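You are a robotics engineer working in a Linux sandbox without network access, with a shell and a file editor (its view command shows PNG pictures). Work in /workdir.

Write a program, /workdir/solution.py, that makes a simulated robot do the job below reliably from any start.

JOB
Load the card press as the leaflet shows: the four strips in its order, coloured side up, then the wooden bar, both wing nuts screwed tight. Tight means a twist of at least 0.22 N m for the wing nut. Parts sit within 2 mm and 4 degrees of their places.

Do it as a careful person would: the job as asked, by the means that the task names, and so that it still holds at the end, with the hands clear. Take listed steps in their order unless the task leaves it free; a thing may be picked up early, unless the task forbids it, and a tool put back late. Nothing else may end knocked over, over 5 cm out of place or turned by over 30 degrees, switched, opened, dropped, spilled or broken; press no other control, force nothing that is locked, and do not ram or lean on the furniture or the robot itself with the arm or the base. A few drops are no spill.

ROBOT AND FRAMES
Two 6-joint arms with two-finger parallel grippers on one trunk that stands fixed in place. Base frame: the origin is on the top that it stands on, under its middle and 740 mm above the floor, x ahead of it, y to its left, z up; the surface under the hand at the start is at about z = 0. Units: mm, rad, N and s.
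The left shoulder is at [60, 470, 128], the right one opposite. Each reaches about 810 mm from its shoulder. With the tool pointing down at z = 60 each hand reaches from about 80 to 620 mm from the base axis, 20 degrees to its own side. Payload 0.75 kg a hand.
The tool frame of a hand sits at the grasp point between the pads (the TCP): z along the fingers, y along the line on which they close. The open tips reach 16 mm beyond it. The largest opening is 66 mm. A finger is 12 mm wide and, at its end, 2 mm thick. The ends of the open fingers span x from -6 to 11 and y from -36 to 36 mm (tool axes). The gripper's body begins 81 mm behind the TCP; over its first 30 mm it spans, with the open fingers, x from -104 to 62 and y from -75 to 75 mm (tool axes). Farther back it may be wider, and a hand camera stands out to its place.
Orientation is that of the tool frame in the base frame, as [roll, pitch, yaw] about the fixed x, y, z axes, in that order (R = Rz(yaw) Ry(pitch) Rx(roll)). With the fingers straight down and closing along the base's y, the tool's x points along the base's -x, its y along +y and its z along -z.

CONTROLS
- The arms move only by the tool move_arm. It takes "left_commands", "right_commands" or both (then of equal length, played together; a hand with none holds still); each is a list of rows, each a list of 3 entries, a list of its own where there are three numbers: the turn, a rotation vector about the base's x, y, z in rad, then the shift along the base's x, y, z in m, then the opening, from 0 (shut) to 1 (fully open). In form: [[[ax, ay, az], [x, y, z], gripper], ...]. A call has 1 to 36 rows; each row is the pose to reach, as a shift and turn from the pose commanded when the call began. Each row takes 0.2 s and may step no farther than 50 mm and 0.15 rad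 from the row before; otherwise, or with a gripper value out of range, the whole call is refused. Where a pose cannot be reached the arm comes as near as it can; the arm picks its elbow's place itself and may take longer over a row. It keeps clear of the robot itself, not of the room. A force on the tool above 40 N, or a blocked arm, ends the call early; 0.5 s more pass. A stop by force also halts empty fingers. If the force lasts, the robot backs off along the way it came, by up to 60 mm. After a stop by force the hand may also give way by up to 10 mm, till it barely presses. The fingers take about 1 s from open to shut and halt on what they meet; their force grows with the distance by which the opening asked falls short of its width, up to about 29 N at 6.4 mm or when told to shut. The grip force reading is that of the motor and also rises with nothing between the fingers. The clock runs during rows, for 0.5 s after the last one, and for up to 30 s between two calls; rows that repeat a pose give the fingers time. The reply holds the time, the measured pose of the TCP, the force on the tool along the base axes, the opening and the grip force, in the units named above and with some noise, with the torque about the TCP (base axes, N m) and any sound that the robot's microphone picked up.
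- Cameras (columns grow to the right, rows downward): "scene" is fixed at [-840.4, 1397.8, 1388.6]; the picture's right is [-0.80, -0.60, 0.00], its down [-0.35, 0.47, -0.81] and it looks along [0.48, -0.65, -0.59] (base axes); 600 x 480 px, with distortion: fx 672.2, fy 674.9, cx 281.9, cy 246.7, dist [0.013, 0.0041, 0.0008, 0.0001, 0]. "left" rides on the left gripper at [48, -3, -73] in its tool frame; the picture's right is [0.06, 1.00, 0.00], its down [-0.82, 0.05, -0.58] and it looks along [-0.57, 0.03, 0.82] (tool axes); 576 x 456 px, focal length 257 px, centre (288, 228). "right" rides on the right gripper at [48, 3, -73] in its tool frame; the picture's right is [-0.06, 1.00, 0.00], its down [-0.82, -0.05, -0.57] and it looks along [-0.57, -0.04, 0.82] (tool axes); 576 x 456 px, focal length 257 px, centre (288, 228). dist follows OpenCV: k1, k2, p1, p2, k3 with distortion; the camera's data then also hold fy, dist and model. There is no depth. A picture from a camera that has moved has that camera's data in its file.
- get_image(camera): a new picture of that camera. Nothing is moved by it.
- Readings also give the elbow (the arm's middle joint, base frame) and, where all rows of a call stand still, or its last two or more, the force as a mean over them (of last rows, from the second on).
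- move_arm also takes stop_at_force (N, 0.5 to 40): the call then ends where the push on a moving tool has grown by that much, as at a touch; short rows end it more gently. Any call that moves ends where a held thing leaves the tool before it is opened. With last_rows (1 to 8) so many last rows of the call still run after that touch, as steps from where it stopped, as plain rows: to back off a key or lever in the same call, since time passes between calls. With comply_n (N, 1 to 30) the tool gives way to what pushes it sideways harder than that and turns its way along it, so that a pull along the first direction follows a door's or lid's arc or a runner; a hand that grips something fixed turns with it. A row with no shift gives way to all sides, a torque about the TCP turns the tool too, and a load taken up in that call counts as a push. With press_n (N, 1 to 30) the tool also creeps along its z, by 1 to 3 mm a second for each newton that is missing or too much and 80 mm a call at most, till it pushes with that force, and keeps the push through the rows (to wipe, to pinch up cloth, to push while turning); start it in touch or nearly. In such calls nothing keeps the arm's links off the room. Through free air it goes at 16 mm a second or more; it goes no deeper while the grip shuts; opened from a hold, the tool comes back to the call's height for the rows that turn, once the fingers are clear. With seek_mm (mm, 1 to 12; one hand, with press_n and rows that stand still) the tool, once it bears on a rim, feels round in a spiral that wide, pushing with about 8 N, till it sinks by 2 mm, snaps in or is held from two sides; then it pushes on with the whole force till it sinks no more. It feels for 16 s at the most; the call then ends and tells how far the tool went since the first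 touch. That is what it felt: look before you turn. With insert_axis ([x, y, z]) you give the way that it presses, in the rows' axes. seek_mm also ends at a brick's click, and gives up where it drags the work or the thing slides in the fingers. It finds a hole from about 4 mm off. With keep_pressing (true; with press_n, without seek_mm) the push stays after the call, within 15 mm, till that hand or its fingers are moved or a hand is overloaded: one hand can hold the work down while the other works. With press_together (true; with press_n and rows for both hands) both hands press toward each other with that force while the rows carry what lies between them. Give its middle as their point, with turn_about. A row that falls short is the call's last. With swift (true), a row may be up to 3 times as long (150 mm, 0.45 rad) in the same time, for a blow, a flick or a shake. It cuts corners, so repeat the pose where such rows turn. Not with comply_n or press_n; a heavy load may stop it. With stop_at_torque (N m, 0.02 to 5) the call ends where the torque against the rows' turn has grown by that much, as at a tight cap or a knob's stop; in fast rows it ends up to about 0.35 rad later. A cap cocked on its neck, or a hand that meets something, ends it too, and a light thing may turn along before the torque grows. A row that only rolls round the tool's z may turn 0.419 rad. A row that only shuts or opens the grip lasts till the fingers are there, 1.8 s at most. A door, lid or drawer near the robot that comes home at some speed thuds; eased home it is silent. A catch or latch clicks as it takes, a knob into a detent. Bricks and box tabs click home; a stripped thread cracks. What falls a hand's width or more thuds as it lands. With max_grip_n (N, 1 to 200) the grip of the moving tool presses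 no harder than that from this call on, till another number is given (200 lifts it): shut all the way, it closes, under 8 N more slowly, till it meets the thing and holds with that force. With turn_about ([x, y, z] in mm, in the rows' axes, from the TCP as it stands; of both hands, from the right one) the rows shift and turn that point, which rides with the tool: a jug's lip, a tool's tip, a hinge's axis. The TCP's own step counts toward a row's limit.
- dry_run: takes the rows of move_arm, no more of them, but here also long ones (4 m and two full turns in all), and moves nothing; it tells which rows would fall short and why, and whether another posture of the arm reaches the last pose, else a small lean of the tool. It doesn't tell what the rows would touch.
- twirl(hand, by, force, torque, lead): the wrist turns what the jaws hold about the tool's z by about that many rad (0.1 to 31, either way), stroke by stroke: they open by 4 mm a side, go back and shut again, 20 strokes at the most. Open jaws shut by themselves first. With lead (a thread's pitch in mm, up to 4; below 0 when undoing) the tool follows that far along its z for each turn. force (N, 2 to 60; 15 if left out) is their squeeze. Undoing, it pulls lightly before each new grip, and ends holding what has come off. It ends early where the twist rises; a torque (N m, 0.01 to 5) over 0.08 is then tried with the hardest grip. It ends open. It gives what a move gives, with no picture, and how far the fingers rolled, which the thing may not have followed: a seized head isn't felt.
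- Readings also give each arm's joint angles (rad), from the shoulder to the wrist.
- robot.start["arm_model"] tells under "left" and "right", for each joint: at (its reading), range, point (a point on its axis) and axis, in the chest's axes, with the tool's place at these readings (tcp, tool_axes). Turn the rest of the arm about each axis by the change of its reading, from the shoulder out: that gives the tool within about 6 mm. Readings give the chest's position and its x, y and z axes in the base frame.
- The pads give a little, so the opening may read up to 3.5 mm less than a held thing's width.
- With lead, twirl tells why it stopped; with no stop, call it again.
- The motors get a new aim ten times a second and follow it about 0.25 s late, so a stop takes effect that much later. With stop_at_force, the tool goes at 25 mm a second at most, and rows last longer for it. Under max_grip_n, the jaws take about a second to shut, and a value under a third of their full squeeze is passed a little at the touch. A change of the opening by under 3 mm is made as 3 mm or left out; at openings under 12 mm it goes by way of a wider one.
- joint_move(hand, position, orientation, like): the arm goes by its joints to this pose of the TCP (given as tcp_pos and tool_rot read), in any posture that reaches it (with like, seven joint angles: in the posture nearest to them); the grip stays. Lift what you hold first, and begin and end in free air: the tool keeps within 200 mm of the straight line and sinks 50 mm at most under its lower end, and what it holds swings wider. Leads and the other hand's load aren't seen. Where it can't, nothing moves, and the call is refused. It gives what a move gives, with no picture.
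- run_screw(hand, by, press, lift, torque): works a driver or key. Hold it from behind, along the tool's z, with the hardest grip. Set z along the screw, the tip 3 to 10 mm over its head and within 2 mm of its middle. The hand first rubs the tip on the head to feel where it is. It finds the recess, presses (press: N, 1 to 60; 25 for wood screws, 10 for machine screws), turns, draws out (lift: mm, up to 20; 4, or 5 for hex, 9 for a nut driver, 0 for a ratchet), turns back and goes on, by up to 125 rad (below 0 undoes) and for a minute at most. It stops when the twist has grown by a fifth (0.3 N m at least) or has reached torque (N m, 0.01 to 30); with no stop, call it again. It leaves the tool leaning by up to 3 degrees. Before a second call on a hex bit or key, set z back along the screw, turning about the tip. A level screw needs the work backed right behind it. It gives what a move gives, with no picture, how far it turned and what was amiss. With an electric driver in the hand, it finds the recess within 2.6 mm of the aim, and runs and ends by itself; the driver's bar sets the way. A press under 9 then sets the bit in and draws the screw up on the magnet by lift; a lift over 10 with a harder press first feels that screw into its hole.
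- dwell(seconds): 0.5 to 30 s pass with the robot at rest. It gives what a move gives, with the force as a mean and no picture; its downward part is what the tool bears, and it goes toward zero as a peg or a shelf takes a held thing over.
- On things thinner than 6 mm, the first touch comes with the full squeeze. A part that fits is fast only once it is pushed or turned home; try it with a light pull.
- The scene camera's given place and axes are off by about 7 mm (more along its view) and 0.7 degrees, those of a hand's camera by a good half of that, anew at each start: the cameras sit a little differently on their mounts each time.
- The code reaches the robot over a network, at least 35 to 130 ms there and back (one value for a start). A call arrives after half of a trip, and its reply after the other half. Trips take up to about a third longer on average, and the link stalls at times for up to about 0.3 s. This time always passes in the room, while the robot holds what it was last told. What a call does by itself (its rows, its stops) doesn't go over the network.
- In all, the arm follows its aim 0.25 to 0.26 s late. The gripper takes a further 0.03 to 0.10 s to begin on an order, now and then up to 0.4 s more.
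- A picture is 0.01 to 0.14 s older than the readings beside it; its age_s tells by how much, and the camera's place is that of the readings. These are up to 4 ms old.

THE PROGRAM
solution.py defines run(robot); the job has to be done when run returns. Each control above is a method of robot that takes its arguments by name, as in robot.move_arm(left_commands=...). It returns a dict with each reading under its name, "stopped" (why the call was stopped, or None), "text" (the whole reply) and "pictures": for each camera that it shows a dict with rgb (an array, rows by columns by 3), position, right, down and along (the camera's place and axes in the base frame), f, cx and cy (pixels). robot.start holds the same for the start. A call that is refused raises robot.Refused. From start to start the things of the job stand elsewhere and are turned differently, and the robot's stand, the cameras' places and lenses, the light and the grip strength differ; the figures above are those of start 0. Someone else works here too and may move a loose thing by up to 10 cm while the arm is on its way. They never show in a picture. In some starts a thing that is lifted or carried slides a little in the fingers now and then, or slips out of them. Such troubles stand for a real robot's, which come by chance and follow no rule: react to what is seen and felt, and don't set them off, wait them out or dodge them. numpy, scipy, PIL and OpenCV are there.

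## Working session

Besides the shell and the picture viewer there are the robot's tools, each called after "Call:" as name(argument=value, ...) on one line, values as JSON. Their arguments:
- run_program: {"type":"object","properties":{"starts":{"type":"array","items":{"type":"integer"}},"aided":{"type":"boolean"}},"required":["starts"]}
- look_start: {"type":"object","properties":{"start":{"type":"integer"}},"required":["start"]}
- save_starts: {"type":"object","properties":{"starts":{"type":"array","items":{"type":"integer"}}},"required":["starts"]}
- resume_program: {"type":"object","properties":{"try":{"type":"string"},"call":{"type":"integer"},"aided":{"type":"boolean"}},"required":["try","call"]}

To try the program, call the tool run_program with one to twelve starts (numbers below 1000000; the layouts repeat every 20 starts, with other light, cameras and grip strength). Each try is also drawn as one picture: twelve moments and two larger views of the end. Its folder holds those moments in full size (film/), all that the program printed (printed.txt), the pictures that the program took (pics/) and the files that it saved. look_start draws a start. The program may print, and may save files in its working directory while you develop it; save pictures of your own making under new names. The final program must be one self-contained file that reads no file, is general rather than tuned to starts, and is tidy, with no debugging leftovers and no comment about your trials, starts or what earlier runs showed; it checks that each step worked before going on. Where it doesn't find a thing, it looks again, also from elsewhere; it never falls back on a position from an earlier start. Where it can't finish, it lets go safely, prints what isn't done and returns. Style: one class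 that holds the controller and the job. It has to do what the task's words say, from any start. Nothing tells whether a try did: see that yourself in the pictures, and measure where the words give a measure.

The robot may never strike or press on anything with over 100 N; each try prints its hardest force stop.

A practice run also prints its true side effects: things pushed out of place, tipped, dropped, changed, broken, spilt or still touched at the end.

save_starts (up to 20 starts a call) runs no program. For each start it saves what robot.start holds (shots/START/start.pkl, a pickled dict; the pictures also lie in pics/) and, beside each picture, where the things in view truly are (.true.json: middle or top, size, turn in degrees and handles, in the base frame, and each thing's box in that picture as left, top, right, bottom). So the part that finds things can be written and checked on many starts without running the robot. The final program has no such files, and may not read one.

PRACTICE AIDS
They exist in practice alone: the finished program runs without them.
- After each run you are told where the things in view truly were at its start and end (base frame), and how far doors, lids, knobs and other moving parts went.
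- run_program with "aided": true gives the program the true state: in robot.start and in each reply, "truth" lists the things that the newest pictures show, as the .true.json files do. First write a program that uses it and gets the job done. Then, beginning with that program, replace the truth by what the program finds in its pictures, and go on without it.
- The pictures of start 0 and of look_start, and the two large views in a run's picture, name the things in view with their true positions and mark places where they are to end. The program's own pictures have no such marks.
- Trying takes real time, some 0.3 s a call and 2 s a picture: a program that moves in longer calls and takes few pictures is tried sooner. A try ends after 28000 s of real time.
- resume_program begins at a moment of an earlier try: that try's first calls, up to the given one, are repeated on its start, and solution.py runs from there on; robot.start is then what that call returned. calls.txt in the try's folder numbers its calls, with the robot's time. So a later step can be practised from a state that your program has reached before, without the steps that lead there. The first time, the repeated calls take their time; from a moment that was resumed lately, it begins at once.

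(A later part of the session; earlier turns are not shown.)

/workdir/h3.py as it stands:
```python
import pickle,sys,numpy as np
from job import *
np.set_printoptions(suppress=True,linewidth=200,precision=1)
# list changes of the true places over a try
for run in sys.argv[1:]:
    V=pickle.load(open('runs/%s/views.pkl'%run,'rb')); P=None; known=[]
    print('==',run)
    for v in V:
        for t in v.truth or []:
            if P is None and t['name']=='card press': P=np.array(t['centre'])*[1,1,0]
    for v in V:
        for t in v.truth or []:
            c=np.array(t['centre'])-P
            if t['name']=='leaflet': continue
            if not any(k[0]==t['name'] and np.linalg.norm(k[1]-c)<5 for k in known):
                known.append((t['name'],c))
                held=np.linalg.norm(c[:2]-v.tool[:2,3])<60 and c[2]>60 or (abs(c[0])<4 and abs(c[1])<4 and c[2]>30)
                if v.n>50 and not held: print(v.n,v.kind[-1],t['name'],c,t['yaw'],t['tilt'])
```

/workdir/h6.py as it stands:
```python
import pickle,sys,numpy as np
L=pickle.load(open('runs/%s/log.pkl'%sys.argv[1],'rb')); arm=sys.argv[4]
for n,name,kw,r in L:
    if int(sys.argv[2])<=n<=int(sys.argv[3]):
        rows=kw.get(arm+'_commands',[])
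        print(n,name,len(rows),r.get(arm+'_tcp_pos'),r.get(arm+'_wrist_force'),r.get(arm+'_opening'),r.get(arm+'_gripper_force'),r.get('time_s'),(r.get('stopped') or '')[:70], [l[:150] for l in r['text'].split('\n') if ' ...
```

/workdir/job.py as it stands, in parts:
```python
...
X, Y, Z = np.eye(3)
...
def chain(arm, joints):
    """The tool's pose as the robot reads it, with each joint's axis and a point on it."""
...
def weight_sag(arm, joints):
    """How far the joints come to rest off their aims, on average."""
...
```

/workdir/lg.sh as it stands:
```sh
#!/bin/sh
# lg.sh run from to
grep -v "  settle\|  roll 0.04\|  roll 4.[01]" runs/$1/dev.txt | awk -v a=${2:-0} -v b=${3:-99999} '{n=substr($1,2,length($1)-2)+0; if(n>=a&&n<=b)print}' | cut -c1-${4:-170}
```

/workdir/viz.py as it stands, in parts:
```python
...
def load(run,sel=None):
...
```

```bash
cd /workdir; cut -c1-190 runs/034_start37/dev.txt | head -70
```

```text
[3] before left [0.84 0.   1.67 0.   1.45 0.84] [ 3.  7. -6.  1. 26.  2.] [  0.   7. -13.  -0.  27.   0.]
[4] anchor  0.6, 1.5]
right_ft_torque: [-0.01, -0.01, -0.04]
right_opening: 65.9
right_gripper_force: 0.1
right_joint angles: [0.002, -0.452, 0.0, 2.012, -0.009, 1.588, 0.002]
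right_elbow: [-18.0, -469.9, 423.9]
chest position: [-0.1, -0.1, 128.1]
chest axes: [[1.0, 0.0, 0.0], [0.0, 1.0, 0.0], [0.0, 0.0, 1.0]] 9.3 [3.25 7.91 1.46 1.17 5.37 1.7 ]
[5] after left [0.84 0.   1.67 0.   1.45 0.84] [ 0. 12. 11.  0.  4. -3.] [  0.   7. -13.  -0.  27.   0.]
[7] pose left [ 1.18 -0.27  2.11  0.    1.29  0.56] [-1.  9. 10.  1.  1. -3.] [  0.   2. -12.  -0.  27.   0.]
[9] pose left [ 0.77 -0.51  2.26 -0.    1.38 -0.91] [ 5.  7. 10. -2.  1.  2.] [  0.  -3. -13.   0.  27.   0.]
[11] pose left [ 0.98  0.11  1.75 -0.    1.26 -1.47] [ 0. 18. 10.  1. -5. -4.] [  0.   9. -12.  -0.  27.   0.]
[13] pose left [ 0.9   0.11  1.63 -0.    1.39 -1.06] [ 1. 16. 11.  1. -4. -3.] [  0.   9. -13.  -0.  27.   0.]
[15] pose left [ 0.87  0.65  0.73 -0.    1.73 -0.07] [ 2. 26.  4. -3.  2.  1.] [  0.  19. -13.   0.  27.   0.]
[17] pose left [1.03 0.18 1.47 0.   1.47 2.15] [ 2. 18. 11.  2. -2. -4.] [  0.  11. -13.  -0.  27.   0.]
[19] pose left [ 0.81 -0.22  2.    0.    1.35  2.68] [ 2. 10.  9.  2.  2. -2.] [  0.   3. -13.  -0.  27.   0.]
[21] pose left [0.61 0.05 1.72 0.   1.35 2.77] [ 1. 17.  8.  2.  3. -1.] [  0.   8. -13.  -0.  27.   0.]
[23] pose left [ 1.14 -0.1   1.93  0.    1.29  2.13] [-0. 11.  8.  1.  0. -1.] [  0.   5. -12.  -0.  27.   0.]
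[25] pose left [ 0.72 -0.25  2.18 -0.    1.2  -2.72] [-2.  9. 10. -1.  0. -3.] [  0.   2. -12.   0.  27.   0.]
[27] pose left [ 1.4  -0.29  2.23 -0.2   1.35  2.29] [ 1.  8. 10.  4. -7. -0.] [  0.  -0. -12.   3.  26.   0.]
[29] pose left [ 1.02  0.49  1.1  -0.    1.52 -1.99] [ 2. 20. 12. -1. -1. -0.] [  0.  16. -13.   0.  27.   0.]
[31] pose left [ 0.89  0.41  1.31  0.16  1.07 -0.48] [ 1. 28.  6.  0.  3.  1.] [  0.  18. -13.  -2.  30.   0.]
[33] pose left [ 0.81 -0.05  1.79  0.    1.38  0.04] [-1. 16.  6.  2. -2. -4.] [  0.   6. -13.  -0.  27.   0.]
[35] pose left [ 0.91  0.48  1.07 -0.    1.56 -2.65] [-0. 23. 14.  0. -5. -2.] [  0.  16. -13.  -0.  27.   0.]
[37] pose left [ 0.71  0.09  1.76  0.22  1.42 -2.2 ] [ 2. 16.  6. -1.  4. -1.] [  0.   8. -12.  -3.  26.   0.]
[39] pose left [ 1.23  0.4   1.28 -0.46  1.1  -2.13] [ 2. 26.  6.  5. -2. -1.] [  0.  18. -13.   6.  29.   0.]
[41] pose left [ 1.17  0.19  1.6  -0.    1.33 -2.21] [ 4. 18.  8. -3.  3.  3.] [  0.  11. -13.   0.  27.   0.]
[43] pose left [1.14 0.23 1.47 0.   1.42 2.14] [ 2. 19. 10. -2.  0.  2.] [  0.  12. -13.   0.  27.   0.]
[45] pose left [ 0.64  0.25  1.39 -0.    1.47 -1.48] [ 1. 19. 11.  1.  2. -1.] [  0.  12. -13.  -0.  27.   0.]
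[47] pose left [ 0.53 -0.17  1.87  0.    1.42  0.42] [ 3. 12.  8. -3. -0.  1.] [  0.   4. -13.   0.  27.   0.]
[49] pose left [ 0.66  0.18  1.65 -0.    1.29 -1.65] [ 2. 18.  9.  0.  0.  1.] [  0.  11. -12.  -0.  27.   0.]
[50] anchor 0.3, -0.3]
right_ft_torque: [0.02, -0.03, 0.01]
right_opening: 65.9
right_gripper_force: 0.1
right_joint angles: [-0.003, -0.459, 0.0, 2.018, -0.009, 1.587, -0.003]
right_elbow: [-19.0, -470.0, 422.8]
chest position: [-0.1, -0.1, 128.1]
chest axes: [[1.0, 0.0, 0.0], [0.0, 1.0, 0.0], [0.0, 0.0, 1.0]] 163.9 [ 2.48 18.02  8.95  0.2   0.28  0.83]
[51] again left [ 0.66  0.18  1.65 -0.    1.29 -1.65] [ 1. 17. 11.  0. -2. -1.] [  0.  11. -12.  -0.  27.   0.]
[54] before right [0.84 0.   1.67 0.   1.45 0.84] [-1.  4.  2. -3. 23.  3.] [  0.   7. -13.   0.  27.   0.]
[55] anchor .0, 0.3, 0.8]
right_ft_torque: [-0.05, 0.02, 0.04]
right_opening: 65.9
right_gripper_force: 0.1
right_joint angles: [0.843, 0.009, 0.0, 1.667, -0.002, 1.457, 0.846]
right_elbow: [100.9, -423.1, 427.0]
chest position: [-0.1, -0.1, 128.1]
chest axes: [[1.0, 0.0, 0.0], [0.0, 1.0, 0.0], [0.0, 0.0, 1.0]] 178.1 [-0.45  6.28  1.47 -2.23  4.72  2.18]
[56] after right [0.84 0.   1.67 0.   1.45 0.84] [ 1. 14.  9.  1. -3. -2.] [  0.   7. -13.  -0.  27.   0.]
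[58] pose right [0.67 0.11 1.64 0.   1.37 2.73] [ 2. 15. 11. -1. -0.  2.] [  0.   9. -13.   0.  27.   0.]
[60] pose right [ 1.02  0.77  0.59  0.04  1.62 -0.31] [ 0. 24.  4. -1.  4. -0.] [  0.  21. -13.  -1.  28.   0.]
[62] pose right [ 0.83 -0.43  2.23 -0.    1.33 -0.51] [ 5. 11.  8. -1.  2.  1.] [  0.  -2. -13.   0.  27.   0.]
[64] pose right [ 0.73 -0.25  2.09  0.    1.28  0.26] [ 1.  8. 11. -2. -2. -0.] [  0.   2. -12.   0.  27.   0.]
[66] pose right [ 0.92 -0.37  2.22 -0.    1.27 -0.99] [ 4.  9. 10. -2.  0.  6.] [  0.  -0. -12.   0.  27.   0.]
[68] pose right [0.75 0.34 1.21 0.   1.57 2.1 ] [ 2. 20.  7. -1.  1.  0.] [  0.  14. -13.   0.  27.   0.]
[70] pose right [ 0.55 -0.22  1.93  0.    1.42  1.28] [-1.  8. 11.  1. -3. -3.] [  0.   3. -13.  -0.  27.   0.]
[72] pose right [1.05 0.67 0.83 0.   1.61 0.64] [ 0. 21. 10. -0.  2.  1.] [  0.  19. -13.   0.  27.   0.]
[74] pose right [ 0.81 -0.01  1.73  0.    1.4   2.11] [-2. 17.  3.  1.  3. -0.] [  0.   7. -13.  -0.  27.   0.]
[76] pose right [ 1.18  0.34  1.25 -0.    1.53 -2.22] [ 2. 19.  7. -3. -1.  3.] [  0.  14. -13.   0.  27.   0.]
[78] pose right [0.56 0.07 1.79 0.   1.26 0.64] [ 3. 15.  5. -2.  2.  2.] [  0.   8. -12.   0.  27.   0.]
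[80] pose right [ 0.83 -0.29  2.1   0.    1.32  1.25] [-2. 11.  9.  2. -1. -2.] [  0.   1. -13.  -0.  27.   0.]
[82] pose right [ 0.72 -0.45  2.31  0.    1.27  0.  ] [ 1.  7. 10. -4. -1.  5.] [  0.  -2. -12.   0.  27.   0.]
[84] pose right [1.13 0.08 1.73 0.   1.31 1.52] [-3. 17.  9.  2. -3. -3.] [  0.   9. -13.  -0.  27.   0.]
[86] pose right [ 0.67  0.29  1.34 -0.    1.48 -2.83] [ 3. 20.  9. -1. -1. -1.] [  0.  13. -13.   0.  27.   0.]
[88] pose right [ 0.64 -0.29  2.07 -0.    1.35 -0.24] [-0. 10.  8. -1. -0. -0.] [  0.   1. -13.   0.  27.   0.]
[90] pose right [ 0.71 -0.36  2.26 -0.09  1.1   0.6 ] [-2.  8.  9. -1. -2.  0.] [  0.   1. -12.   1.  28.   0.]
[92] pose right [0.95 0.73 0.73 0.   1.65 1.17] [ 0. 18. 13.  1.  1. -1.] [  0.  19. -13.  -0.  27.   0.]
[94] pose right [ 0.69 -0.44  2.48  0.62  0.47 -0.88] [ 3.  6. 10.  4.  1. -4.] [  0.   4. -12.  -4.  31.   0.]
```

```bash
cd /workdir; cat > /tmp/f.py <<'EOF'
import pickle,numpy as np,sys
sys.path.insert(0,'/workdir')
from job import *
np.set_printoptions(suppress=True,linewidth=200,precision=1)
F=[];Y=[];G=[]
for g,run in enumerate(('034_start37','034_start46')):
    D,arms=pickle.load(open('runs/%s/lags.pkl'%run,'rb'))
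    for tag,name,aim,j in D:
        arm=[a for a in arms if a.name==name][0]
        if tag=='before': print(run,name,'offset of start aim',(j-aim-weight_sag(arm,j))*1000); continue
        tool,axes,points=chain(arm,j)
        levers=np.array([(points[2]-points[1])/300,(points[4]-points[2])/300,tool[:3,2],tool[:3,0]])
        F.append(axes@np.cross(Z,levers).T); Y.append((j-aim)*1000); G.append(2*g+(name=='left'))
F=np.array(F);Y=np.array(Y);G=np.array(G)
for k,cols in ((1,[0,1,2]),(2,[1,2]),(2,[1]),(3,[2,3]),(4,[2,3])):
    A=F[:,k][:,cols]; c=np.linalg.lstsq(A,Y[:,k],rcond=None)[0]; r=Y[:,k]-A@c
    print(k,cols,c,'rms %.1f'%r.std(),'group means',np.array([r[G==g].mean() for g in range(4)]))
print(Y.mean(0),Y.std(0))
EOF
python /tmp/f.py; grep -v "^right_\|^chest" runs/034_start46/dev.txt | cut -c1-150 | sed -n 1,8p; python - <<'EOF'
import pickle
L=pickle.load(open('/workdir/runs/034_start37/log.pkl','rb'))
for n,name,kw,r in L[2:6]: print(n,name,r['time_s'],r['left_tcp_pos'],r['text'][:200] if name=='joint_move' else '')
EOF
```

```text
034_start37 left offset of start aim [ 3.4 -0.   6.8  1.2 -0.7  1.8]
034_start37 right offset of start aim [-0.6 -3.3 14.6 -2.6 -3.6  3.1]
034_start46 left offset of start aim [ 0.8 -2.3 11.7 -1.3 -2.6  1.1]
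034_start46 right offset of start aim [ 2.   0.1  1.2 -0.6 -2.6 -1.8]
1 [0, 1, 2] [17.  11.   3.3] rms 2.0 group means [-0.2  0.5  0.6 -0.9]
2 [1, 2] [ 9.6 -0. ] rms 3.0 group means [-0.7 -0.2 -0.1  1.1]
2 [1] [9.6] rms 3.0 group means [-0.7 -0.2 -0.1  1.1]
3 [2, 3] [ 9.1 -0.6] rms 1.8 group means [-0.7  0.3  0.4 -0.5]
4 [2, 3] [ 4.  -0.3] rms 3.0 group means [ 0.2 -0.1 -0.4 -0.4]
[ 1.1 15.2  9.3 -0.  -0.2 -0. ] [1.7 5.7 3.  2.4 3.1 2.1]
[3] before left [0.84 0.   1.67 0.   1.45 0.84] [ 1.  5. -1. -1. 24.  1.] [  0.   7. -13.   0.  27.   0.]
[4] anchor 1.6, -0.3, 0.8]
[5] after left [0.84 0.   1.67 0.   1.45 0.84] [ 1. 12. 13. -3. -3.  1.] [  0.   7. -13.   0.  27.   0.]
[7] pose left [ 0.94 -0.25  2.18 -0.    1.2  -1.5 ] [-0. 12.  7. -2. -1. -1.] [  0.   2. -12.   0.  27.   0.]
[9] pose left [ 0.82 -0.4   2.16 -0.    1.37 -0.09] [ 4.  5.  9. -2.  1.  3.] [  0.  -1. -13.   0.  27.   0.]
[11] pose left [ 1.28 -0.23  2.02 -0.    1.33 -0.6 ] [ 2. 10.  8.  0. -0.  0.] [  0.   2. -13.  -0.  27.   0.]
[13] pose left [ 0.81 -0.05  1.96  0.    1.21  2.93] [ 1. 13. 10. -0. -2.  1.] [  0.   6. -12.   0.  27.   0.]
[15] pose left [0.97 0.12 1.6  0.   1.4  2.29] [ 0. 17. 12. -1.  1.  3.] [  0.  10. -13.   0.  27.   0.]
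3 move_arm 8.5 [298.0, 200.1, 198.0] 
4 joint_move 9.3 [299.7, 198.3, 195.4] time_s: 9.3
left_tcp_pos: [299.7, 198.3, 195.4]
left_tool_rot: [-3.136, 0.003, 3.14]
left_wrist_force: [-0.4, -0.5, 1.2]
left_ft_torque: [0.01, 0.03, -0.03]
left_opening: 65.9
left_gripper_force: 0.0

5 move_arm 12.4 [299.6, 200.4, 191.2] 
6 move_arm 14.4 [163.3, 221.2, 147.9] 
```

```bash
cd /workdir; grep -n TROUBLE runs/033_start41/dev.txt | cut -c1-100; grep -n TROUBLE runs/033_start43/dev.txt | cut -c1-100; grep -n TROUBLE runs/033_start39/dev.txt | cut -c1-100; python h3.py 033_start41 033_start43
```

```text
79:[233] TROUBLE something is in the right hand's way
89:[271] TROUBLE something is in the right hand's way
99:[310] TROUBLE something is in the right hand's way
109:[350] TROUBLE something is in the right hand's way
118:[383] TROUBLE the right hand was stopped in row 5 (right hand): the force on the tool passed its
40:[125] TROUBLE the left hand was stopped in row 5 (left hand): the held thing left the tool; the c
94:[277] TROUBLE the right hand was stopped in row 16 (right hand): the held thing left the tool; th
106:[331] TROUBLE the right hand was stopped in row 20 (right hand): the held thing left the tool; t
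122:[421] TROUBLE something is in the right hand's way
129:[449] TROUBLE the right hand was stopped in row 5 (right hand): the force on the tool passed its
135:[476] TROUBLE something is in the right hand's way
22:[88] TROUBLE the left hand was stopped in row 5 (left hand): the held thing left the tool; the co
58:[171] TROUBLE the right hand was stopped in row 5 (right hand): the held thing left the tool; the
185:[498] TROUBLE the wing nut would not go onto its stud
== 033_start41
360 nut_on_stud wing nut [-164. -338.   12.] 7.0 136
432 close_views wing nut [-143.   -2.   18.] 100.0 0
584 close_views wing nut [-114.   -3.   18.] 129.0 0
== 033_start43
131 <genexpr> card strip [-20. 243.  20.] -91.0 0
283 nut_on_stud wing nut [-128.  -31.   14.] -157.0 120
337 nut_on_stud wing nut [-131.  -52.   15.] -169.0 113
408 close_views wing nut [-117.  -66.   18.] 165.0 0
437 close_views wing nut [-156.  -39.   37.] -91.0 75
439 close_views wing nut [-160.  -78.   31.] -40.0 96
444 pinch wing nut [-110.  -16.   49.] -153.0 95
463 close_views wing nut [-154.  -37.   48.] -96.0 79
465 close_views wing nut [-160.  -75.   42.] -45.0 99
470 pinch wing nut [-109.  -16.   60.] -157.0 97
494 close_views wing nut [-164.  -75.   33.] -49.0 98
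521 nut_on_stud wing nut [-120.  -29.   14.] -160.0 120
661 close_views wing nut [-114.  -31.   18.] 64.0 0
```

```bash
cd /workdir; ./lg.sh 033_start41 200 275 150; ./lg.sh 033_start41 350 430 150; echo; ./lg.sh 033_start43 255 280 150;  ./lg.sh 033_start43 385 530 150; python h6.py 033_start41 229 235 right; python h6.py 033_start41 379 384 right
```

```text
[209] sightings ['0.88 [-158. -324.]', '0.85 [-164. -252.]', '0.44 [-178. -232.]', '0.36 [ -20. -127.]', '0.30 [-10. 148.]']
[217]  fit_nut 0.55 [-163.8 -332.4   12.9] yaw -51 tilt 135 roll 19 span 25 truth [-164. -332.   12.] yaw 25 tilt 136 z [-5.0, 30.0]
[219] plan [-140.    0.    8.] 0.0 1.0s
[222]  recheck 0.48 [-0.1 -0.8 -0. ]
[230] pinch right miss [ 0.7 -0.1  1.3] [-0.1 -0.2 -0.1] F [-0.3 -1.4 14.7] open 8.8 13.2 
[233] TROUBLE something is in the right hand's way
[240] mark fasten right t= 529.3
[245]  on_stud 0.12 [  2.1 -81.3  70.8] [  1.3 -81.3  80.7] yaw -178 tilt 5 roll 87 span -1 truth [-165. -256.   12.] yaw 151 tilt 136 z [-5.0, 30.0]
[255]  fit_nut 0.61 [-163.7 -332.9   13.1] yaw -57 tilt 133 roll 14 span 23 truth [-164. -332.   12.] yaw 21 tilt 136 z [-5.0, 30.0]
[257] plan [-140.    0.    8.] 0.0 0.8s
[261]  recheck 0.54 [-0.3 -1.2  0. ]
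[268] pinch right miss [-0.7 -0.2  0.5] [-0.3 -0.   0.2] F [0.6 0.4 8.9] open 8.5 21.9 
[271] TROUBLE something is in the right hand's way
[350] TROUBLE something is in the right hand's way
[357] mark fasten right t= 779.8
[362]  on_stud 0.09 [ -1.3 -79.7  76.4] [ -1.1 -80.3  86.4] yaw -74 tilt 4 roll 37 span 53 truth [-165. -255.   12.] yaw 151 tilt 136 z [-5.0, 30.0]
[372]  fit_nut 0.64 [-164.1 -338.8   12.9] yaw -70 tilt 135 roll 18 span 7 truth [-164. -338.   12.] yaw 7 tilt 136 z [-5.0, 30.0]
[374] plan [-140.    0.    8.] 0.0 1.0s
[378]  recheck 0.53 [-0.3 -0.3  0.1]
[383] TEXT ['stopped in row 5 (right hand): the force on the tool passed its limit at 48 N (the readings are from after the stop); the commanded pose 
[383] TROUBLE the right hand was stopped in row 5 (right hand): the force on the tool passed its limit at 48 N (the readings are from after the stop);
[385] mark fasten right t= 825.0
[391]  on_stud 0.11 [  1.9 -76.4  69.8] [  1.2 -77.3  79.7] yaw -128 tilt 7 roll 43 span 5 truth [-164. -255.   12.] yaw 151 tilt 136 z [-5.0, 30.0]
[401]  fit_nut 0.64 [-164.  -338.9   12.9] yaw -71 tilt 134 roll 16 span 8 truth [-164. -338.   12.] yaw 7 tilt 136 z [-5.0, 30.0]
[403] plan [-140.    0.    8.] 0.0 1.0s
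[407]  recheck 0.56 [-0.2 -0.5  0.1]
[416] pinch right miss [-0.  0. -1.] [-0.3  0.1 -0.2] F [2.8 3.3 5.1] open 9.0 14.2 
[423] set_down miss [-0.   0.8 -0.7] [-0.  0.  0.] F [-0.3 -1.2 -0.5] open 9.0 13.9 

[261]  fit_nut 0.73 [-151.  -162.3   16.3] yaw 70 tilt 88 roll 18 span 160 truth [-151. -162.   16.] yaw 160 tilt 90 z [2.0, 29.0]
[263] plan [-115.  -70.    8.] 105.0 1.4s
[266]  recheck 0.67 [ 0.1 -0.   0. ]
[275] pinch right miss [ 0.2 -0.  -0.4] [ 0.   0.  -0.2] F [-1.1 -1.   0.4] open 8.7 14.5 
[277] TEXT ['stopped in row 16 (right hand): the held thing left the tool; the commanded pose is now the measured one']
[277] TROUBLE the right hand was stopped in row 16 (right hand): the held thing left the tool; the commanded pose is now the measured one
[279] mark fasten right t= 636.3
[390] pinch right miss [ 1.7 -1.8  3.2] [-0.2 -0.2 -0.2] F [-1.1 -0.7  9.7] open 8.4 15.8 
[397] set_down miss [1.5 0.7 2. ] [ 0.3  0.2 -0.4] F [1.2 0.8 0. ] open 8.4 15.2 
[410]  fit_nut 0.58 [-116.6  -66.    18. ] yaw -150 tilt 0 roll 45 span 165 truth [-117.  -66.   18.] yaw 165 tilt 0 z [8.0, 28.0]
[415]  recheck 0.75 [ 1.5 -0.9  1.9]
[421] TROUBLE something is in the right hand's way
[423] mark fasten right t= 931.8
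[429]  on_stud 0.13 [  0.6 -81.   72.1] [  0.3 -80.7  82.1] yaw 138 tilt 2 roll 34 span 82 truth [-48. -95.  95.] yaw -31 tilt 88 z [85.0, 105.0]
[439]  fit_nut 0.58 [-116.7  -66.1   18. ] yaw -45 tilt 0 roll -60 span 165 truth [-117.  -66.   18.] yaw 165 tilt 0 z [8.0, 28.0]
[444]  recheck 0.74 [ 1.9 -0.8  2. ]
[449] TEXT ['stopped in row 5 (right hand): the force on the tool passed its limit at 40 N (the readings are from after the stop); the commanded pose 
[449] TROUBLE the right hand was stopped in row 5 (right hand): the force on the tool passed its limit at 40 N (the readings are from after the stop);
[451] mark fasten right t= 977.1
[457]  on_stud 0.11 [ -0.7 -79.5  77.2] [ -2.  -80.5  87.1] yaw -146 tilt 9 roll -50 span 75 truth [-47. -94. 106.] yaw -37 tilt 92 z [96.0, 116.0]
[465]  fit_nut 0.60 [-116.7  -66.1   18.1] yaw -73 tilt 1 roll -32 span 165 truth [-117.  -66.   18.] yaw 165 tilt 0 z [8.0, 28.0]
[470]  recheck 0.73 [ 1.7 -0.7  1.8]
[476] TROUBLE something is in the right hand's way
[478] mark fasten right t= 1025.7
[484]  on_stud 0.13 [ -0.3 -78.5  76.3] [ -1.3 -79.   86.2] yaw -157 tilt 7 roll -34 span 79 truth [-51. -92.  96.] yaw -40 tilt 90 z [85.0, 106.0]
[494]  fit_nut 0.57 [-116.5  -66.1   18.2] yaw -161 tilt 1 roll 55 span 165 truth [-117.  -66.   18.] yaw 165 tilt 0 z [8.0, 28.0]
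[499]  recheck 0.71 [ 1.4 -0.7  2. ]
[507] pinch right miss [-0.   0.6 -0.7] [ 0.1 -0.1  0.2] F [0.7 1.  3.6] open 14.8 31.1 
[507]   boss 14.8 at [-116.3  -65.4   25.1] F [0.7 1.  3.6]
[507] mark start_nut t= 1077.5
[508]   boss 14.8 at [-116.3  -65.8  118. ] F [-0.5 -0.1 -2.2]
[510]   boss 14.8 at [ -1.1 -75.5 109.4] F [0.3 0.6 1.5]
[514]  feel 1.4 miss [-1.2 -0.6 -3.5] [ 0.4 -0.1 -0. ] F [-1.2 -0.4 -0.5] open 14.8 30.9 
[515]   roll 4.80 wound 2.39 T [-0.05  0.03  0.09] F [-2.  -1.8 -1.6] at [ -0.6 -81.3  89.3] 14.8
[516]   boss 14.8 at [ -0.9 -81.7  89.3] F [  1.8   4.1 -10.5]
[518] started [  0.32 -80.46  70.92] F [2.1 3.9 0.2]
[518] mark screw t= 1116.0
[523]  on_stud 0.64 [ -0.3 -80.2  72.1] [ -0.2 -80.1  82.1] yaw 69 tilt 1 roll -62 span 97 truth [  0. -80.  83.] yaw 97 tilt 0 z [72.0, 93.0]
[524]   roll 0.01 wound -0.81 T [0.02 0.03 0.02] F [-2.1 -2.9 -1.2] at [ -1.  -81.  124.9] 66.1
[529]   roll 2.85 wound 2.06 T [ 0.04 -0.01  0.07] F [ 0.4  0.6 -1.5] at [  0.4 -82.4  85.3] 24.3
229 move_arm 13 [229.7, -297.4, 29.4] [-0.2, 0.8, 16.4] 22.6 0.0 495.3  []
230 move_arm 3 [228.6, -299.1, 27.2] [-0.3, -1.4, 14.7] 8.8 13.2 497.5  []
231 move_arm 6 [227.6, -297.1, 121.7] [-0.5, 0.2, -1.8] 8.6 12.8 499.2  []
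232 move_arm 25 [228.9, 44.2, 46.7] [0.4, 0.7, 0.4] 8.6 12.5 504.8  []
233 move_arm 16 [226.2, 42.4, 22.8] [-2.7, -6.1, 10.4] 8.6 12.9 508.6  []
234 move_arm 5 [221.0, 41.9, 92.9] [0.2, 0.9, -2.6] 8.6 12.7 510.1  []
235 move_arm 25 [228.7, -299.3, 85.4] [0.3, 0.2, 1.1] 8.6 13.1 515.7  []
379 move_arm 3 [224.1, -339.5, 59.4] [-0.3, 1.7, 0.6] 23.7 0.0 810.3  []
380 move_arm 15 [224.3, -320.0, 37.2] [-0.3, -0.3, -0.4] 23.7 0.1 813.9  []
381 move_arm 13 [221.3, -318.9, 36.4] [-1.4, -0.1, -0.7] 23.7 0.0 817.0  []
382 move_arm 13 [221.6, -319.1, 36.2] [-0.3, 0.3, -0.9] 23.7 0.0 820.2  []
383 move_arm 14 [223.7, -312.1, 27.9] [-1.3, -3.9, 4.1] 23.4 0.1 821.7 stopped in row 5 (right hand): the force on the tool passed its limit  []
384 move_arm 3 [222.8, -312.3, 27.8] [0.6, 0.3, -0.2] 39.4 0.0 823.4  []
```

```bash
cd /workdir; ./lg.sh 033_start43 279 390 150; grep -h -A3 " feel " runs/033*/dev.txt runs/028*/dev.txt | grep -A3 "open 1[45]" | grep -v "^--" | cut -c1-110 | awk '/feel/{printf "\n%s %s %s %s %s %s %s %s", $1,$3,$5,$6,$7,$8,"",""} /roll 4.80/{i=index($0," F "); printf " | %s",substr($0,i)} /boss/{i=index($0," at "); printf " | %s",substr($0,i)} /started/{printf " STARTED"}' | cut -c1-200 | head -80
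```

```text
[279] mark fasten right t= 636.3
[285]  on_stud 0.11 [ -0.  -80.   77.2] [ -0.4 -80.6  87.2] yaw -121 tilt 4 roll 76 span 44 truth [-128.  -31.   14.] yaw -157 tilt 120 z [2.0, 26.0]
[293]  fit_nut 0.11 [-152.1 -160.4   18.1] yaw 65 tilt 106 roll -21 span 161 truth [-180. -276.    9.] yaw -151 tilt 109 z [-7.0, 24.0]
[311] sightings ['0.85 [-174. -280.]', '0.69 [-128.  -31.]', '0.41 [-304.   65.]', '0.38 [-234.  373.]', '0.34 [ -10. -129.]', '0.25 [ -7. 122.]']
[319]  fit_nut 0.61 [-180.5 -275.5    9. ] yaw 114 tilt 107 roll -17 span -151 truth [-180. -276.    9.] yaw -151 tilt 109 z [-7.0, 24.0]
[321] plan [-115. -105.    8.] 105.0 1.1s
[324]  recheck 0.80 [ 0.5  0.  -0.3]
[329] pinch right miss [ 0.3 -0.2  0.5] [0.  0.1 0.4] F [ 0.4 -0.5  0.7] open 8.7 21.4 
[331] TEXT ['stopped in row 20 (right hand): the held thing left the tool; the commanded pose is now the measured one']
[331] TROUBLE the right hand was stopped in row 20 (right hand): the held thing left the tool; the commanded pose is now the measured one
[333] mark fasten right t= 741.8
[339]  on_stud 0.13 [  1.5 -81.1  69.7] [  1.1 -80.6  79.7] yaw 133 tilt 4 roll 43 span 86 truth [-131.  -52.   15.] yaw -169 tilt 113 z [2.0, 28.0]
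[349]  fit_nut 0.24 [-173.2 -270.3   17.2] yaw -154 tilt 8 roll -26 span 91 truth [-131.  -52.   15.] yaw -169 tilt 113 z [2.0, 28.0]
[367] sightings ['0.97 [-132.  -54.]', '0.39 [-234.  372.]', '0.32 [-309.   55.]']
[375]  fit_nut 0.70 [-130.8  -52.1   14.9] yaw 99 tilt 112 roll -6 span -169 truth [-131.  -52.   15.] yaw -169 tilt 113 z [2.0, 28.0]
[377] plan [-115.  -70.    8.] 105.0 1.8s
[381]  recheck 0.78 [ 0.1 -0.5 -0.1]
[390] pinch right miss [ 1.7 -1.8  3.2] [-0.2 -0.2 -0.2] F [-1.1 -0.7  9.7] open 8.4 15.8 

[313] 1.4 [ 0.5 -0.9 -3.7]   |  F [ 0.9  0.1 -1.8] at [  0.2 -80.5  89.8] 14.7 |  at [ -0.1 -80.7  90.5] F [  1.9   3.5 -16. ] STARTED
[563] 1.4 [ 0.5 0.2 -3.5]   |  F [-0.9  3.1  3.7] at [ 0.5 79.9 90.2] 14.7 |  at [ 0.4 80.4 90.8] F [  0.5  -0.4 -11.1] STARTED
[280] 1.4 [-0.4 -3.3 -0.4] [-0.1   |  F [0.1 1.8 1.2] at [ -0.7 -79.2  89.6] 14.8 |  at [ -0.7 -79.5  89.7] F [ 3.1  6.7 -1.9] STARTED
[271] 1.4 [ 0.3 -0.2 -3.3]   |  F [ 0.4  0.9 -0.2] at [  0.2 -79.7  90.5] 15.0 |  at [ -0.1 -79.6  90.6] F [  1.5   2.1 -11.8] STARTED
[416] 1.4 [ 0. 1.2 -3.6]   |  F [-1.9  2.2  2.2] at [-1.6 81.1 90.5] 15.0 |  at [-2.4 81.3 90.7] F [ 4.8 -7.7 -9.5] STARTED
[327] 1.4 [-0.6 -0.3 -3.7] [   |  F [-1.5 -2.8 -0.7] at [ -0.2 -80.2  89.8] 14.9 |  at [ -0.3 -79.9  90.6] F [  1.5   1.3 -11.5] STARTED
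[456] 1.4 [ 1.3 -3.1 4.2]   |  F [-2.   3.8 -0.7] at [ -0.4  76.6 101. ] 14.7 |  at [  1.2  73.  111.7] F [ 0.7 -1.7  0.3] |  at [  1.6  70.3 128.4] F [-1.1  0.2 -2.2]
[466] 1.8 [ 1.1 -1.7 1.6]   |  F [-2.5  2.8 -1. ] at [ -0.1  76.8 100. ] 14.7 |  at [  2.1  74.  111.6] F [ 0.7 -1.1 -0.2] |  at [  2.1  70.6 128.7] F [-0.1 -0.4 -1.9]
[476] 2.5 [ 2.4 -3.9 4.8]   |  F [-2.2  3.1 -1.6] at [ -0.2  76.6 100.6] 14.7 |  at [  1.9  73.6 113.7] F [ 1.1 -1.2 -1.2] |  at [  2.   70.3 130.7] F [-0.5 -0.2 -1.3]
[538] 1.4 [-0.4 -0.2 -3. ]   |  F [-1.1  2.7 -3.3] at [-0.5 80.3 90. ] 14.9 |  at [-0.7 80.5 89.9] F [ 1.8 -4.2 -8.5] STARTED
[398] 1.4 [-0.8 -0.1 -3.5] [0.1   |  F [-1.8 -1.8 -1.1] at [ -0.6 -80.8  89.2] 14.8 |  at [ -0.5 -80.7  89.6] F [ 0.1  1.3 -9.3] STARTED
[546] 1.4 [-0.4 -0.4 -3.7] [-0.3   |  F [-1.1 -0.3 -2.4] at [-0.5 80.1 91.5] 14.8 |  at [-0.6 80.  91.8] F [  0.1  -0.2 -13.1] STARTED
[454] 1.4 [ 0.4 0.3 -4.   |  F [ 0.3 -0.4 -4.5] at [ -0.5 -79.2  89.6] 13.8 |  at [ -0.7 -79.3  89.9] F [  1.8   0.9 -10.3] STARTED
[607] 1.4 [ 0.2 1. -0.3]   |  F [-1.5  1.   4.1] at [-0.5 80.9 90.8] 14.7 |  at [-1.7 81.  91.2] F [  2.7  -2.3 -10.5] STARTED
[285] 1.4 [-0.1 -0.3 -1.8] [-0.   |  F [1.7 3.1 3.9] at [  0.1 -80.7  90.6] 14.8 |  at [ -0.  -80.7  90.8] F [-1.1 -3.5 -9.9] STARTED
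[430] 1.4 [-1. 1.4 -3.8] [-0.1   |  F [-1.7  1.8 -1.2] at [ 0.  80.1 89.5] 14.8 |  at [-1.  80.9 90.5] F [ 1.1 -2.3 -9.7] STARTED
[514] 1.4 [-1.2 -0.6 -3.5] [   |  F [-2.  -1.8 -1.6] at [ -0.6 -81.3  89.3] 14.8 |  at [ -0.9 -81.7  89.3] F [  1.8   4.1 -10.5] STARTED
[440] 1.4 [-0.4 0.8 -3.1] [   |  F [-2.2  2.4  1.8] at [-1.6 80.1 89.7] 13.9 |  at [-2.4 80.5 89.9] F [  1.9  -1.9 -12.1] STARTED
[278] 1.4 [-0.7 -0.1 -3.7] [-0.   |  F [-0.5 -0.4 -0.2] at [ -0.4 -81.1  89.3] 14.9 |  at [ -0.6 -81.4  89.7] F [  1.4   1.5 -12.8] STARTED
[415] 1.4 [ 1.6 -0.6 0.3]   |  F [-0.5 -1.9  6.8] at [-3.1 76.1 94.7] 14.9 |  at [-2.8 77.6 98.6] F [ 0.5  0.  -0.8] STARTED
[364] 1.4 [-0.7 -0.5 -3.6] [   |  F [-2.9 -2.6  0.7] at [  0.2 -81.   89.7] 14.9 |  at [ -0.  -81.1  90. ] F [ 3.6  2.6 -4.8] STARTED
[513] 1.4 [-0.3 1. -3.8] [-0.2   |  F [-1.1  0.7  3.9] at [-0.6 80.9 89.5] 14.9 |  at [-1.  81.2 89.8] F [-0.1  0.5 -7.6] STARTED
[334] 1.4 [-0.3 -0.1 -2.7] [   |  F [-0.6 -1.3  1. ] at [ -0.1 -80.3  89.8] 14.8 |  at [ -0.4 -80.5  90.2] F [  0.1   0.3 -10.8] STARTED
[519] 1.4 [ 0.3 -0. -5.   |  F [0.2 0.3 0.3] at [ 1.  80.2 88.7] 14.8 |  at [ 1.1 82.2 94.1] F [ 1.4 -1.3 -0.1] |  at [  1.2  84.4 123.1] F [ 0.4  0.2 -1.5]
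[528] 1.8 [ 1.2 -0.9 -3.6]   |  F [ 1.7 -2.6  0.3] at [ 3.  78.1 90.2] 14.0 |  at [ 4.7 78.5 98.6] F [ 0.3 -0.2 -0.2] |  at [  5.1  79.2 123.4] F [ 1.  -0.1 -2. ]
[536] 2.5 [-0.3 -0.2 -4. ]   |  F [ 2.1 -2.5 -0.6] at [ 2.4 79.  87.7] 14.0 |  at [ 4.1 79.2 94.5] F [ 1.3 -0.2 -1.1] |  at [  4.1  81.2 122.3] F [ 0.2 -0.5 -2.7]
[544] 1.8 [ 0.7 0.8 -5.4]   |  F [ 1.8 -2.6 -0.1] at [ 3.3 79.1 89.1] 14.0 |  at [ 4.  80.5 95.6] F [ 0.2 -0.5 -1.6] |  at [  5.   81.2 123.5] F [-0.6  0.2 -2. ]
[554] 3.0 [ 0.3 0.1 -4.8]   |  F [ 0.4 -1.  -0.1] at [ 2.2 80.3 89. ] 14.0 |  at [ 3.1 81.  94.6] F [ 2.  -1.4 -0.2]
[596] 1.4 [-0.3 1.4 -4.4] [-0.   |  F [ 2.3 -2.7  0.6] at [ 1.9 81.5 87.8] 15.2 |  at [ 3.7 82.3 94.5] F [ 1.9 -2.8 -0.6] |  at [  4.   84.2 123.8] F [-0.3  0.6 -1.8]
[605] 1.8 [ 0.8 -0. -5.9]   |  F [ 1.1 -2.3  0.6] at [ 0.9 81.1 88.5] 14.8 |  at [ 1.8 83.3 93.7] F [ 1.3 -1.2 -0.3] |  at [  1.   86.4 122.4] F [ 0.   0.3 -0.9]
[614] 2.5 [ 1.5 -0.5 -5.3]   |  F [ 1.5 -2.   1.1] at [ 2.7 80.6 88.7] 14.4 |  at [ 3.7 82.3 94.4] F [ 0.  -0.5 -0.7] |  at [  2.9  84.1 121.7] F [ 0.3 -0.7 -2.1]
[623] 1.8 [ 0. -0.8 -3.8]   |  F [ 1.9 -1.5  0.1] at [ 2.5 79.5 89.8] 14.0 |  at [ 2.8 80.8 96. ] F [ 0.   0.7 -0.6] |  at [  4.3  82.6 122.5] F [ 0.4 -0.2 -2. ]
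[633] 3.0 [-1.2 1.2 -5.9] [0.2   |  F [ 2.1 -3.   1.1] at [ 1.2 81.5 88.5] 14.0 |  at [ 1.3 83.8 94.1] F [0.8 0.2 0. ]
[674] 1.4 [ 0.1 -0.6 -3.7]   |  F [ 0.4 -1.4 -0.8] at [ 1.3 80.1 89.3] 14.8 |  at [ 1.6 80.7 94.7] F [ 0.6 -0.1 -0.4] |  at [  1.3  81.7 122.2] F [ 1.2 -0.6 -1.1]
[684] 1.8 [ 0.9 -0.6 -3.4]   |  F [ 0.2 -2.   1.3] at [ 2.2 80.  90. ] 14.8 |  at [ 2.6 81.4 96.7] F [-0.4  0.8 -1.4] |  at [  2.6  82.5 124. ] F [ 0.6  0.8 -1.8]
[693] 2.5 [ 0.9 -0.5 -6.2]   |  F [ 1.1 -0.6  0.2] at [ 2.8 79.9 89.1] 14.8 |  at [ 3.1 80.4 94.2] F [ 0.  -1.1 -0.3] |  at [  4.1  81.8 122. ] F [ 0.9  0.7 -1.9]
[701] 1.8 [ 1. -0.3 -4.3]   |  F [ 1.7 -1.2  0.6] at [ 2.9 79.7 88.4] 14.8 |  at [ 3.3 81.2 92.9] F [-0.2  1.1 -1.5] |  at [  4.1  81.8 123.3] F [ 0.   0.5 -1.9]
[711] 3.0 [-0.6 -0.4 -4.6] [-0.3   |  F [ 1.1 -1.6 -0.2] at [ 1.4 79.8 88.3] 14.8 |  at [ 1.2 82.1 93.8] F [-0.8  0.6 -2.5]
[754] 1.4 [-0.3 0.7 -5.6] [   |  F [ 1.2 -0.9 -0.3] at [ 1.3 80.8 88.2] 14.8 |  at [ 0.8 82.1 92.8] F [ 0.6 -0.2 -1.5] |  at [  1.2  84.3 122.2] F [ 0.6  0.2 -1.3]
[762] 1.8 [ 1. 1.2 -5.1]   |  F [ 1.6 -1.3  0.8] at [ 2.2 80.7 88.6] 14.4 |  at [ 1.9 82.1 94.5] F [-1.6  1.3 -1.4] |  at [  1.5  83.8 122.4] F [ 0.3 -0.4 -1.9]
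[770] 2.5 [-0.5 1.1 -4.7] [-0.   |  F [ 0.6 -1.1  0. ] at [ 1.6 81.3 89. ] 14.4 |  at [ 1.1 83.1 95.4] F [ 0.5 -0.3 -0.9] |  at [  0.2  85.3 122.8] F [ 0.5 -0.3 -1.6]
[779] 1.8 [-0.1 0.8 -4.3] [-0.1   |  F [ 1.3 -0.6 -1.9] at [ 2.5 80.5 88.8] 14.0 |  at [ 4.  81.1 95.6] F [-0.1 -0.1 -0.1] |  at [  4.1  82.  123.8] F [ 0.3 -0.1 -0.9]
[789] 3.0 [-0.2 -0.3 -4.4] [-0.2   |  F [ 1.2 -1.2  0.1] at [ 1.2 81.1 87.5] 14.0 |  at [ 1.6 82.4 93.9] F [-0.2  0.1 -0.7]
[831] 1.4 [ 1.6 -0.1 -4.4]   |  F [ 1.  -1.1 -0.1] at [ 2.  81.3 89.3] 14.8 |  at [ 1.2 82.9 95.2] F [-1.7  1.  -1.6] |  at [  0.8  84.8 122.9] F [-0.1 -0.1 -1.4]
[840] 1.8 [ 1.2 0.2 -4.7]   |  F [ 1.5 -1.3  0.4] at [ 2.8 80.7 89.7] 14.8 |  at [ 3.7 82.4 94.1] F [-0.8 -0.2 -1. ] |  at [  4.6  82.7 124.4] F [-0.5  0.6 -1.3]
[850] 2.5 [ 0.8 -0.7 -4.6]   |  F [ 1.8 -2.8  0.7] at [ 2.1 80.3 89.4] 14.8 |  at [ 2.1 81.3 95.9] F [-0.3  0.  -1.4] |  at [  2.   82.1 122.8] F [-0.1  0.3 -1. ]
[858] 1.8 [ 0.6 0.8 -4.9]   |  F [ 2.1 -2.2  1. ] at [ 2.3 81.  88.5] 14.8 |  at [ 3.  82.3 93.2] F [ 0.1 -0.7 -0.8] |  at [  2.3  83.6 123.3] F [ 0.2  1.  -1.7]
[866] 3.0 [ 0.2 0.7 -5.7]   |  F [ 0.7 -1.   0. ] at [ 2.1 80.2 88.1] 14.0 |  at [ 2.3 81.8 92.4] F [ 0.1 -0.3 -1.1]
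[908] 1.4 [ 1.2 0.6 -4.6]   |  F [ 1.9 -2.8 -0.7] at [ 2.  80.7 89.4] 14.8 |  at [ 1.7 82.  96.1] F [-0.3  1.  -1.5] |  at [  1.5  83.4 123.4] F [-0.1  0.2 -2.4]
[916] 1.8 [ 0.7 -0.3 -5.5]   |  F [ 1.3 -2.2 -0.1] at [ 1.6 80.3 89.2] 14.4 |  at [ 1.8 81.6 94.5] F [ 0.5  0.6 -1.1] |  at [  1.4  82.4 122.3] F [-0.6  0.3 -0.9]
[926] 2.5 [-0.9 -0.2 -4.4] [-0.1   |  F [ 2.2 -1.7 -0.5] at [ 1.8 79.6 89.2] 14.0 |  at [ 1.9 81.5 95.3] F [ 0.3  1.  -1.1] |  at [  1.9  82.3 121.7] F [ 0.5  0.4 -2.4]
[936] 1.8 [ 0.7 0.6 -5.8]   |  F [ 1.7 -1.5  1. ] at [ 2.  80.9 89.6] 14.0 |  at [ 2.2 82.1 94.2] F [-0.1 -0.7 -0.4] |  at [  1.3  83.4 122.1] F [-0.4  0.5 -2.2]
[946] 3.0 [ 1. -0.2 -4.6]   |  F [ 1.3 -2.1  0.7] at [ 2.6 79.8 91.3] 14.0 |  at [ 2.7 80.2 98.3] F [-0.2  0.  -0.2]
[988] 1.4 [ 1.1 -1.4 -4.2]   |  F [ 2.1 -1.9 -0.4] at [ 2.2 79.8 88.2] 15.2 |  at [ 2.3 80.8 93.7] F [ 0.5  0.8 -0.8] |  at [  2.1  80.9 122.1] F [ 0.7 -0.2 -1.1]
[998] 1.8 [ 0.2 -0.1 -4.2]   |  F [-0.1 -0.4 -1.1] at [ 1.6 80.5 89. ] 14.8 |  at [ 2.  81.9 93.9] F [ 0.   0.1 -0.8] |  at [  1.2  83.4 122.8] F [-0.3  0.3 -2.7]
[1007] 2.5 [-0. -0.7 -5.7] [-0.3   |  F [ 2.6 -1.5 -0.5] at [ 0.7 79.6 87.9] 14.4 |  at [ 0.4 81.2 92.3] F [ 0.  -0.2 -1.5] |  at [  0.4  83.4 122.2] F [ 0.7  0.5 -2.4]
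[1016] 1.8 [ 1.3 0.3 -5.3]   |  F [ 0.1 -0.7 -0.4] at [ 2.2 80.9 87.5] 14.0 |  at [ 2.4 81.8 90.9] F [ 0.5 -0.4 -0.9] STARTED
[424] 1.4 [ 0.7 0.2 -3.4]   |  F [0.2 1.5 1.6] at [ -0.2 -79.4  92.8] 14.7 |  at [ -0.4 -79.5  92.9] F [ -2.   -3.9 -11.1] STARTED
[684] 1.4 [-0.9 0.7 -3.4] [-0.1   |  F [-0.5 -0.5 -0.6] at [-0.4 80.  89.9] 13.8 |  at [-0.8 80.  90.7] F [ 3.3 -3.8 -8.9] STARTED
[649] 1.4 [-1.4 -0.1 -2.3] [   |  F [ 2.6  1.2 -5.6] at [ -2.1 -82.1  89.8] 14.7 |  at [ -6.5 -83.   92. ] F [ 4.3  9.4 -8.3] STARTED
[301] 1.4 [ 0. -0.4 -4.   |  F [-2.  -1.1 -1.6] at [  0.2 -79.8  89.5] 14.8 |  at [ -0.1 -80.   89.6] F [ -0.3  -0.9 -11.5] STARTED
[456] 1.4 [ 0.2 0.7 -3.6]   |  F [ 0.9  0.2 -0.4] at [ 0.7 80.5 90.2] 14.8 |  at [ 0.6 80.4 90.4] F [  2.8  -1.7 -10.2] STARTED
[324] 1.4 [ 0.2 -0.3 -3.7]   |  F [2.  1.9 0.7] at [  0.1 -79.3  90.1] 14.8 |  at [  0.2 -79.3  90.4] F [  1.8   2.  -11.1] STARTED
[494] 1.4 [ 0.5 1.7 -3.6]   |  F [-0.9  3.8  2.8] at [ 0.1 80.8 89.8] 14.8 |  at [-0.8 81.2 90. ] F [ 0.4 -1.7 -8.1] STARTED
[261] 1.4 [ 0.7 -0.7 -3.6]   |  F [-0.6 -2.4 -1.6] at [ -0.3 -80.2  89.9] 14.9 |  at [ -0.3 -80.2  90. ] F [  1.3   3.2 -12. ] STARTED
[462] 1.4 [ 0.4 0.4 -6.6]   |  F [-0.4 -0.8 -0.3] at [ 0.6 79.7 88.1] 14.9 |  at [ 0.6 80.5 93.4] F [-0.3 -1.1 -1.1] |  at [  0.   81.9 122.3] F [ 0.   1.1 -2. ]
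[470] 1.8 [-0.7 0.4 -4.9] [-0.   |  F [ 0.2 -1.2 -0.4] at [ 0.6 80.2 89.4] 14.9 |  at [-0.2 82.2 93.6] F [ 0.  -0.4  0.3] |  at [ -0.4  83.4 122.9] F [ 0.6 -0.3 -2.2]
[480] 2.5 [-0.4 -0.8 -4.5] [-0.3   |  F [ 0.4 -2.  -1.5] at [ 1.  78.6 89.9] 14.9 |  at [ 0.8 79.9 95.2] F [-0.1  0.7 -1.4] |  at [  0.2  81.  122.7] F [ 0.3 -0.4 -2.4]
[488] 1.8 [ 0.9 -0.9 -5.6]   |  F [ 1.6 -2.2  0.6] at [ 1.2 78.9 88.4] 14.9 |  at [ 1.3 79.7 93.4] F [ 0.3  0.  -0.9] |  at [  1.   80.7 122.8] F [ 0.9 -0.4 -1.7]
[497] 3.0 [-0.1 0.6 -5.1] [-0.1   |  F [ 1.3 -2.6 -0.4] at [ 1.3 79.9 88.8] 14.9 |  at [ 1.  81.6 94.6] F [ 1.1  0.6 -0.9]
[537] 1.4 [ 1. -0. -5.5]   |  F [ 0.8 -0.9 -0.6] at [ 1.3 79.3 89.5] 14.9 |  at [ 1.1 80.4 94.8] F [-0.5  0.4 -0.4] |  at [  1.4  81.9 123.3] F [-0.3 -0.1 -1.1]
[545] 1.8 [ 0.8 -0.2 -5.8]   |  F [ 1.1 -1.6  0.7] at [ 0.7 78.8 89.9] 14.9 |  at [ 0.8 79.3 95.5] F [ 1.2 -1.3 -0.9] |  at [  0.3  80.4 122.2] F [ 0.2 -0.1 -1.5]
[553] 2.5 [ 0.2 -0.3 -5.7]   |  F [ 1.  -1.8  0.4] at [ 0.8 77.8 89.9] 14.9 |  at [ 0.7 77.9 95.2] F [-0.2 -0.3 -1.4] |  at [  0.6  80.6 122.6] F [ 0.1  0.2 -2.8]
[561] 1.8 [ 0.6 -0.3 -5.8]   |  F [ 1.1 -2.2  0.7] at [ 1.  77.9 89.2] 14.9 |  at [ 1.1 78.2 94. ] F [-0.6 -0.2 -1.1] |  at [  0.8  78.4 122.8] F [-0.7 -0.5 -1.8]
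[571] 3.0 [-0. 0.1 -6.1] [-0.2   |  F [ 0.1 -2.2  0.7] at [ 0.2 78.6 89.5] 14.9 |  at [ 0.6 79.5 95.1] F [ 0.9 -0.5 -0.2]
[643] 1.4 [-0.3 -0.6 -5.6] [-0.2   |  F [ 1.1 -1.7 -0.5] at [-0.3 77.8 89.1] 14.9 |  at [-0.5 79.8 93.6] F [ 0.3 -0.4 -1.7] |  at [ -0.1  81.3 123.3] F [ 0.3  0.  -1.6]
[651] 1.8 [-0.8 0.1 -6.4] [   |  F [ 0.6 -0.6 -0.5] at [-0.2 79.3 89.2] 14.9 |  at [-0.5 81.3 94.8] F [ 0.1  0.2 -2.1] |  at [ -1.1  83.4 122.1] F [ 1.2 -0.6 -1.8]
[659] 2.5 [ 0.7 0.9 -4.4]   |  F [ 1.2 -3.1 -0.3] at [ 1.  79.3 90.5] 14.9 |  at [ 1.7 79.8 97.7] F [ 1.2 -1.1  0. ] |  at [  0.8  81.3 122.8] F [-0.9 -0.1 -1.3]
[668] 1.8 [-0.1 0.6 -4.8] [-0.1   |  F [ 0.7 -1.8  0.6] at [ 0.8 78.4 89.4] 14.9 |  at [ 0.6 79.8 94.3] F [ 0.7 -0.3 -1.3] |  at [  1.1  81.  122.8] F [ 0.5 -0.4 -1.7]
```

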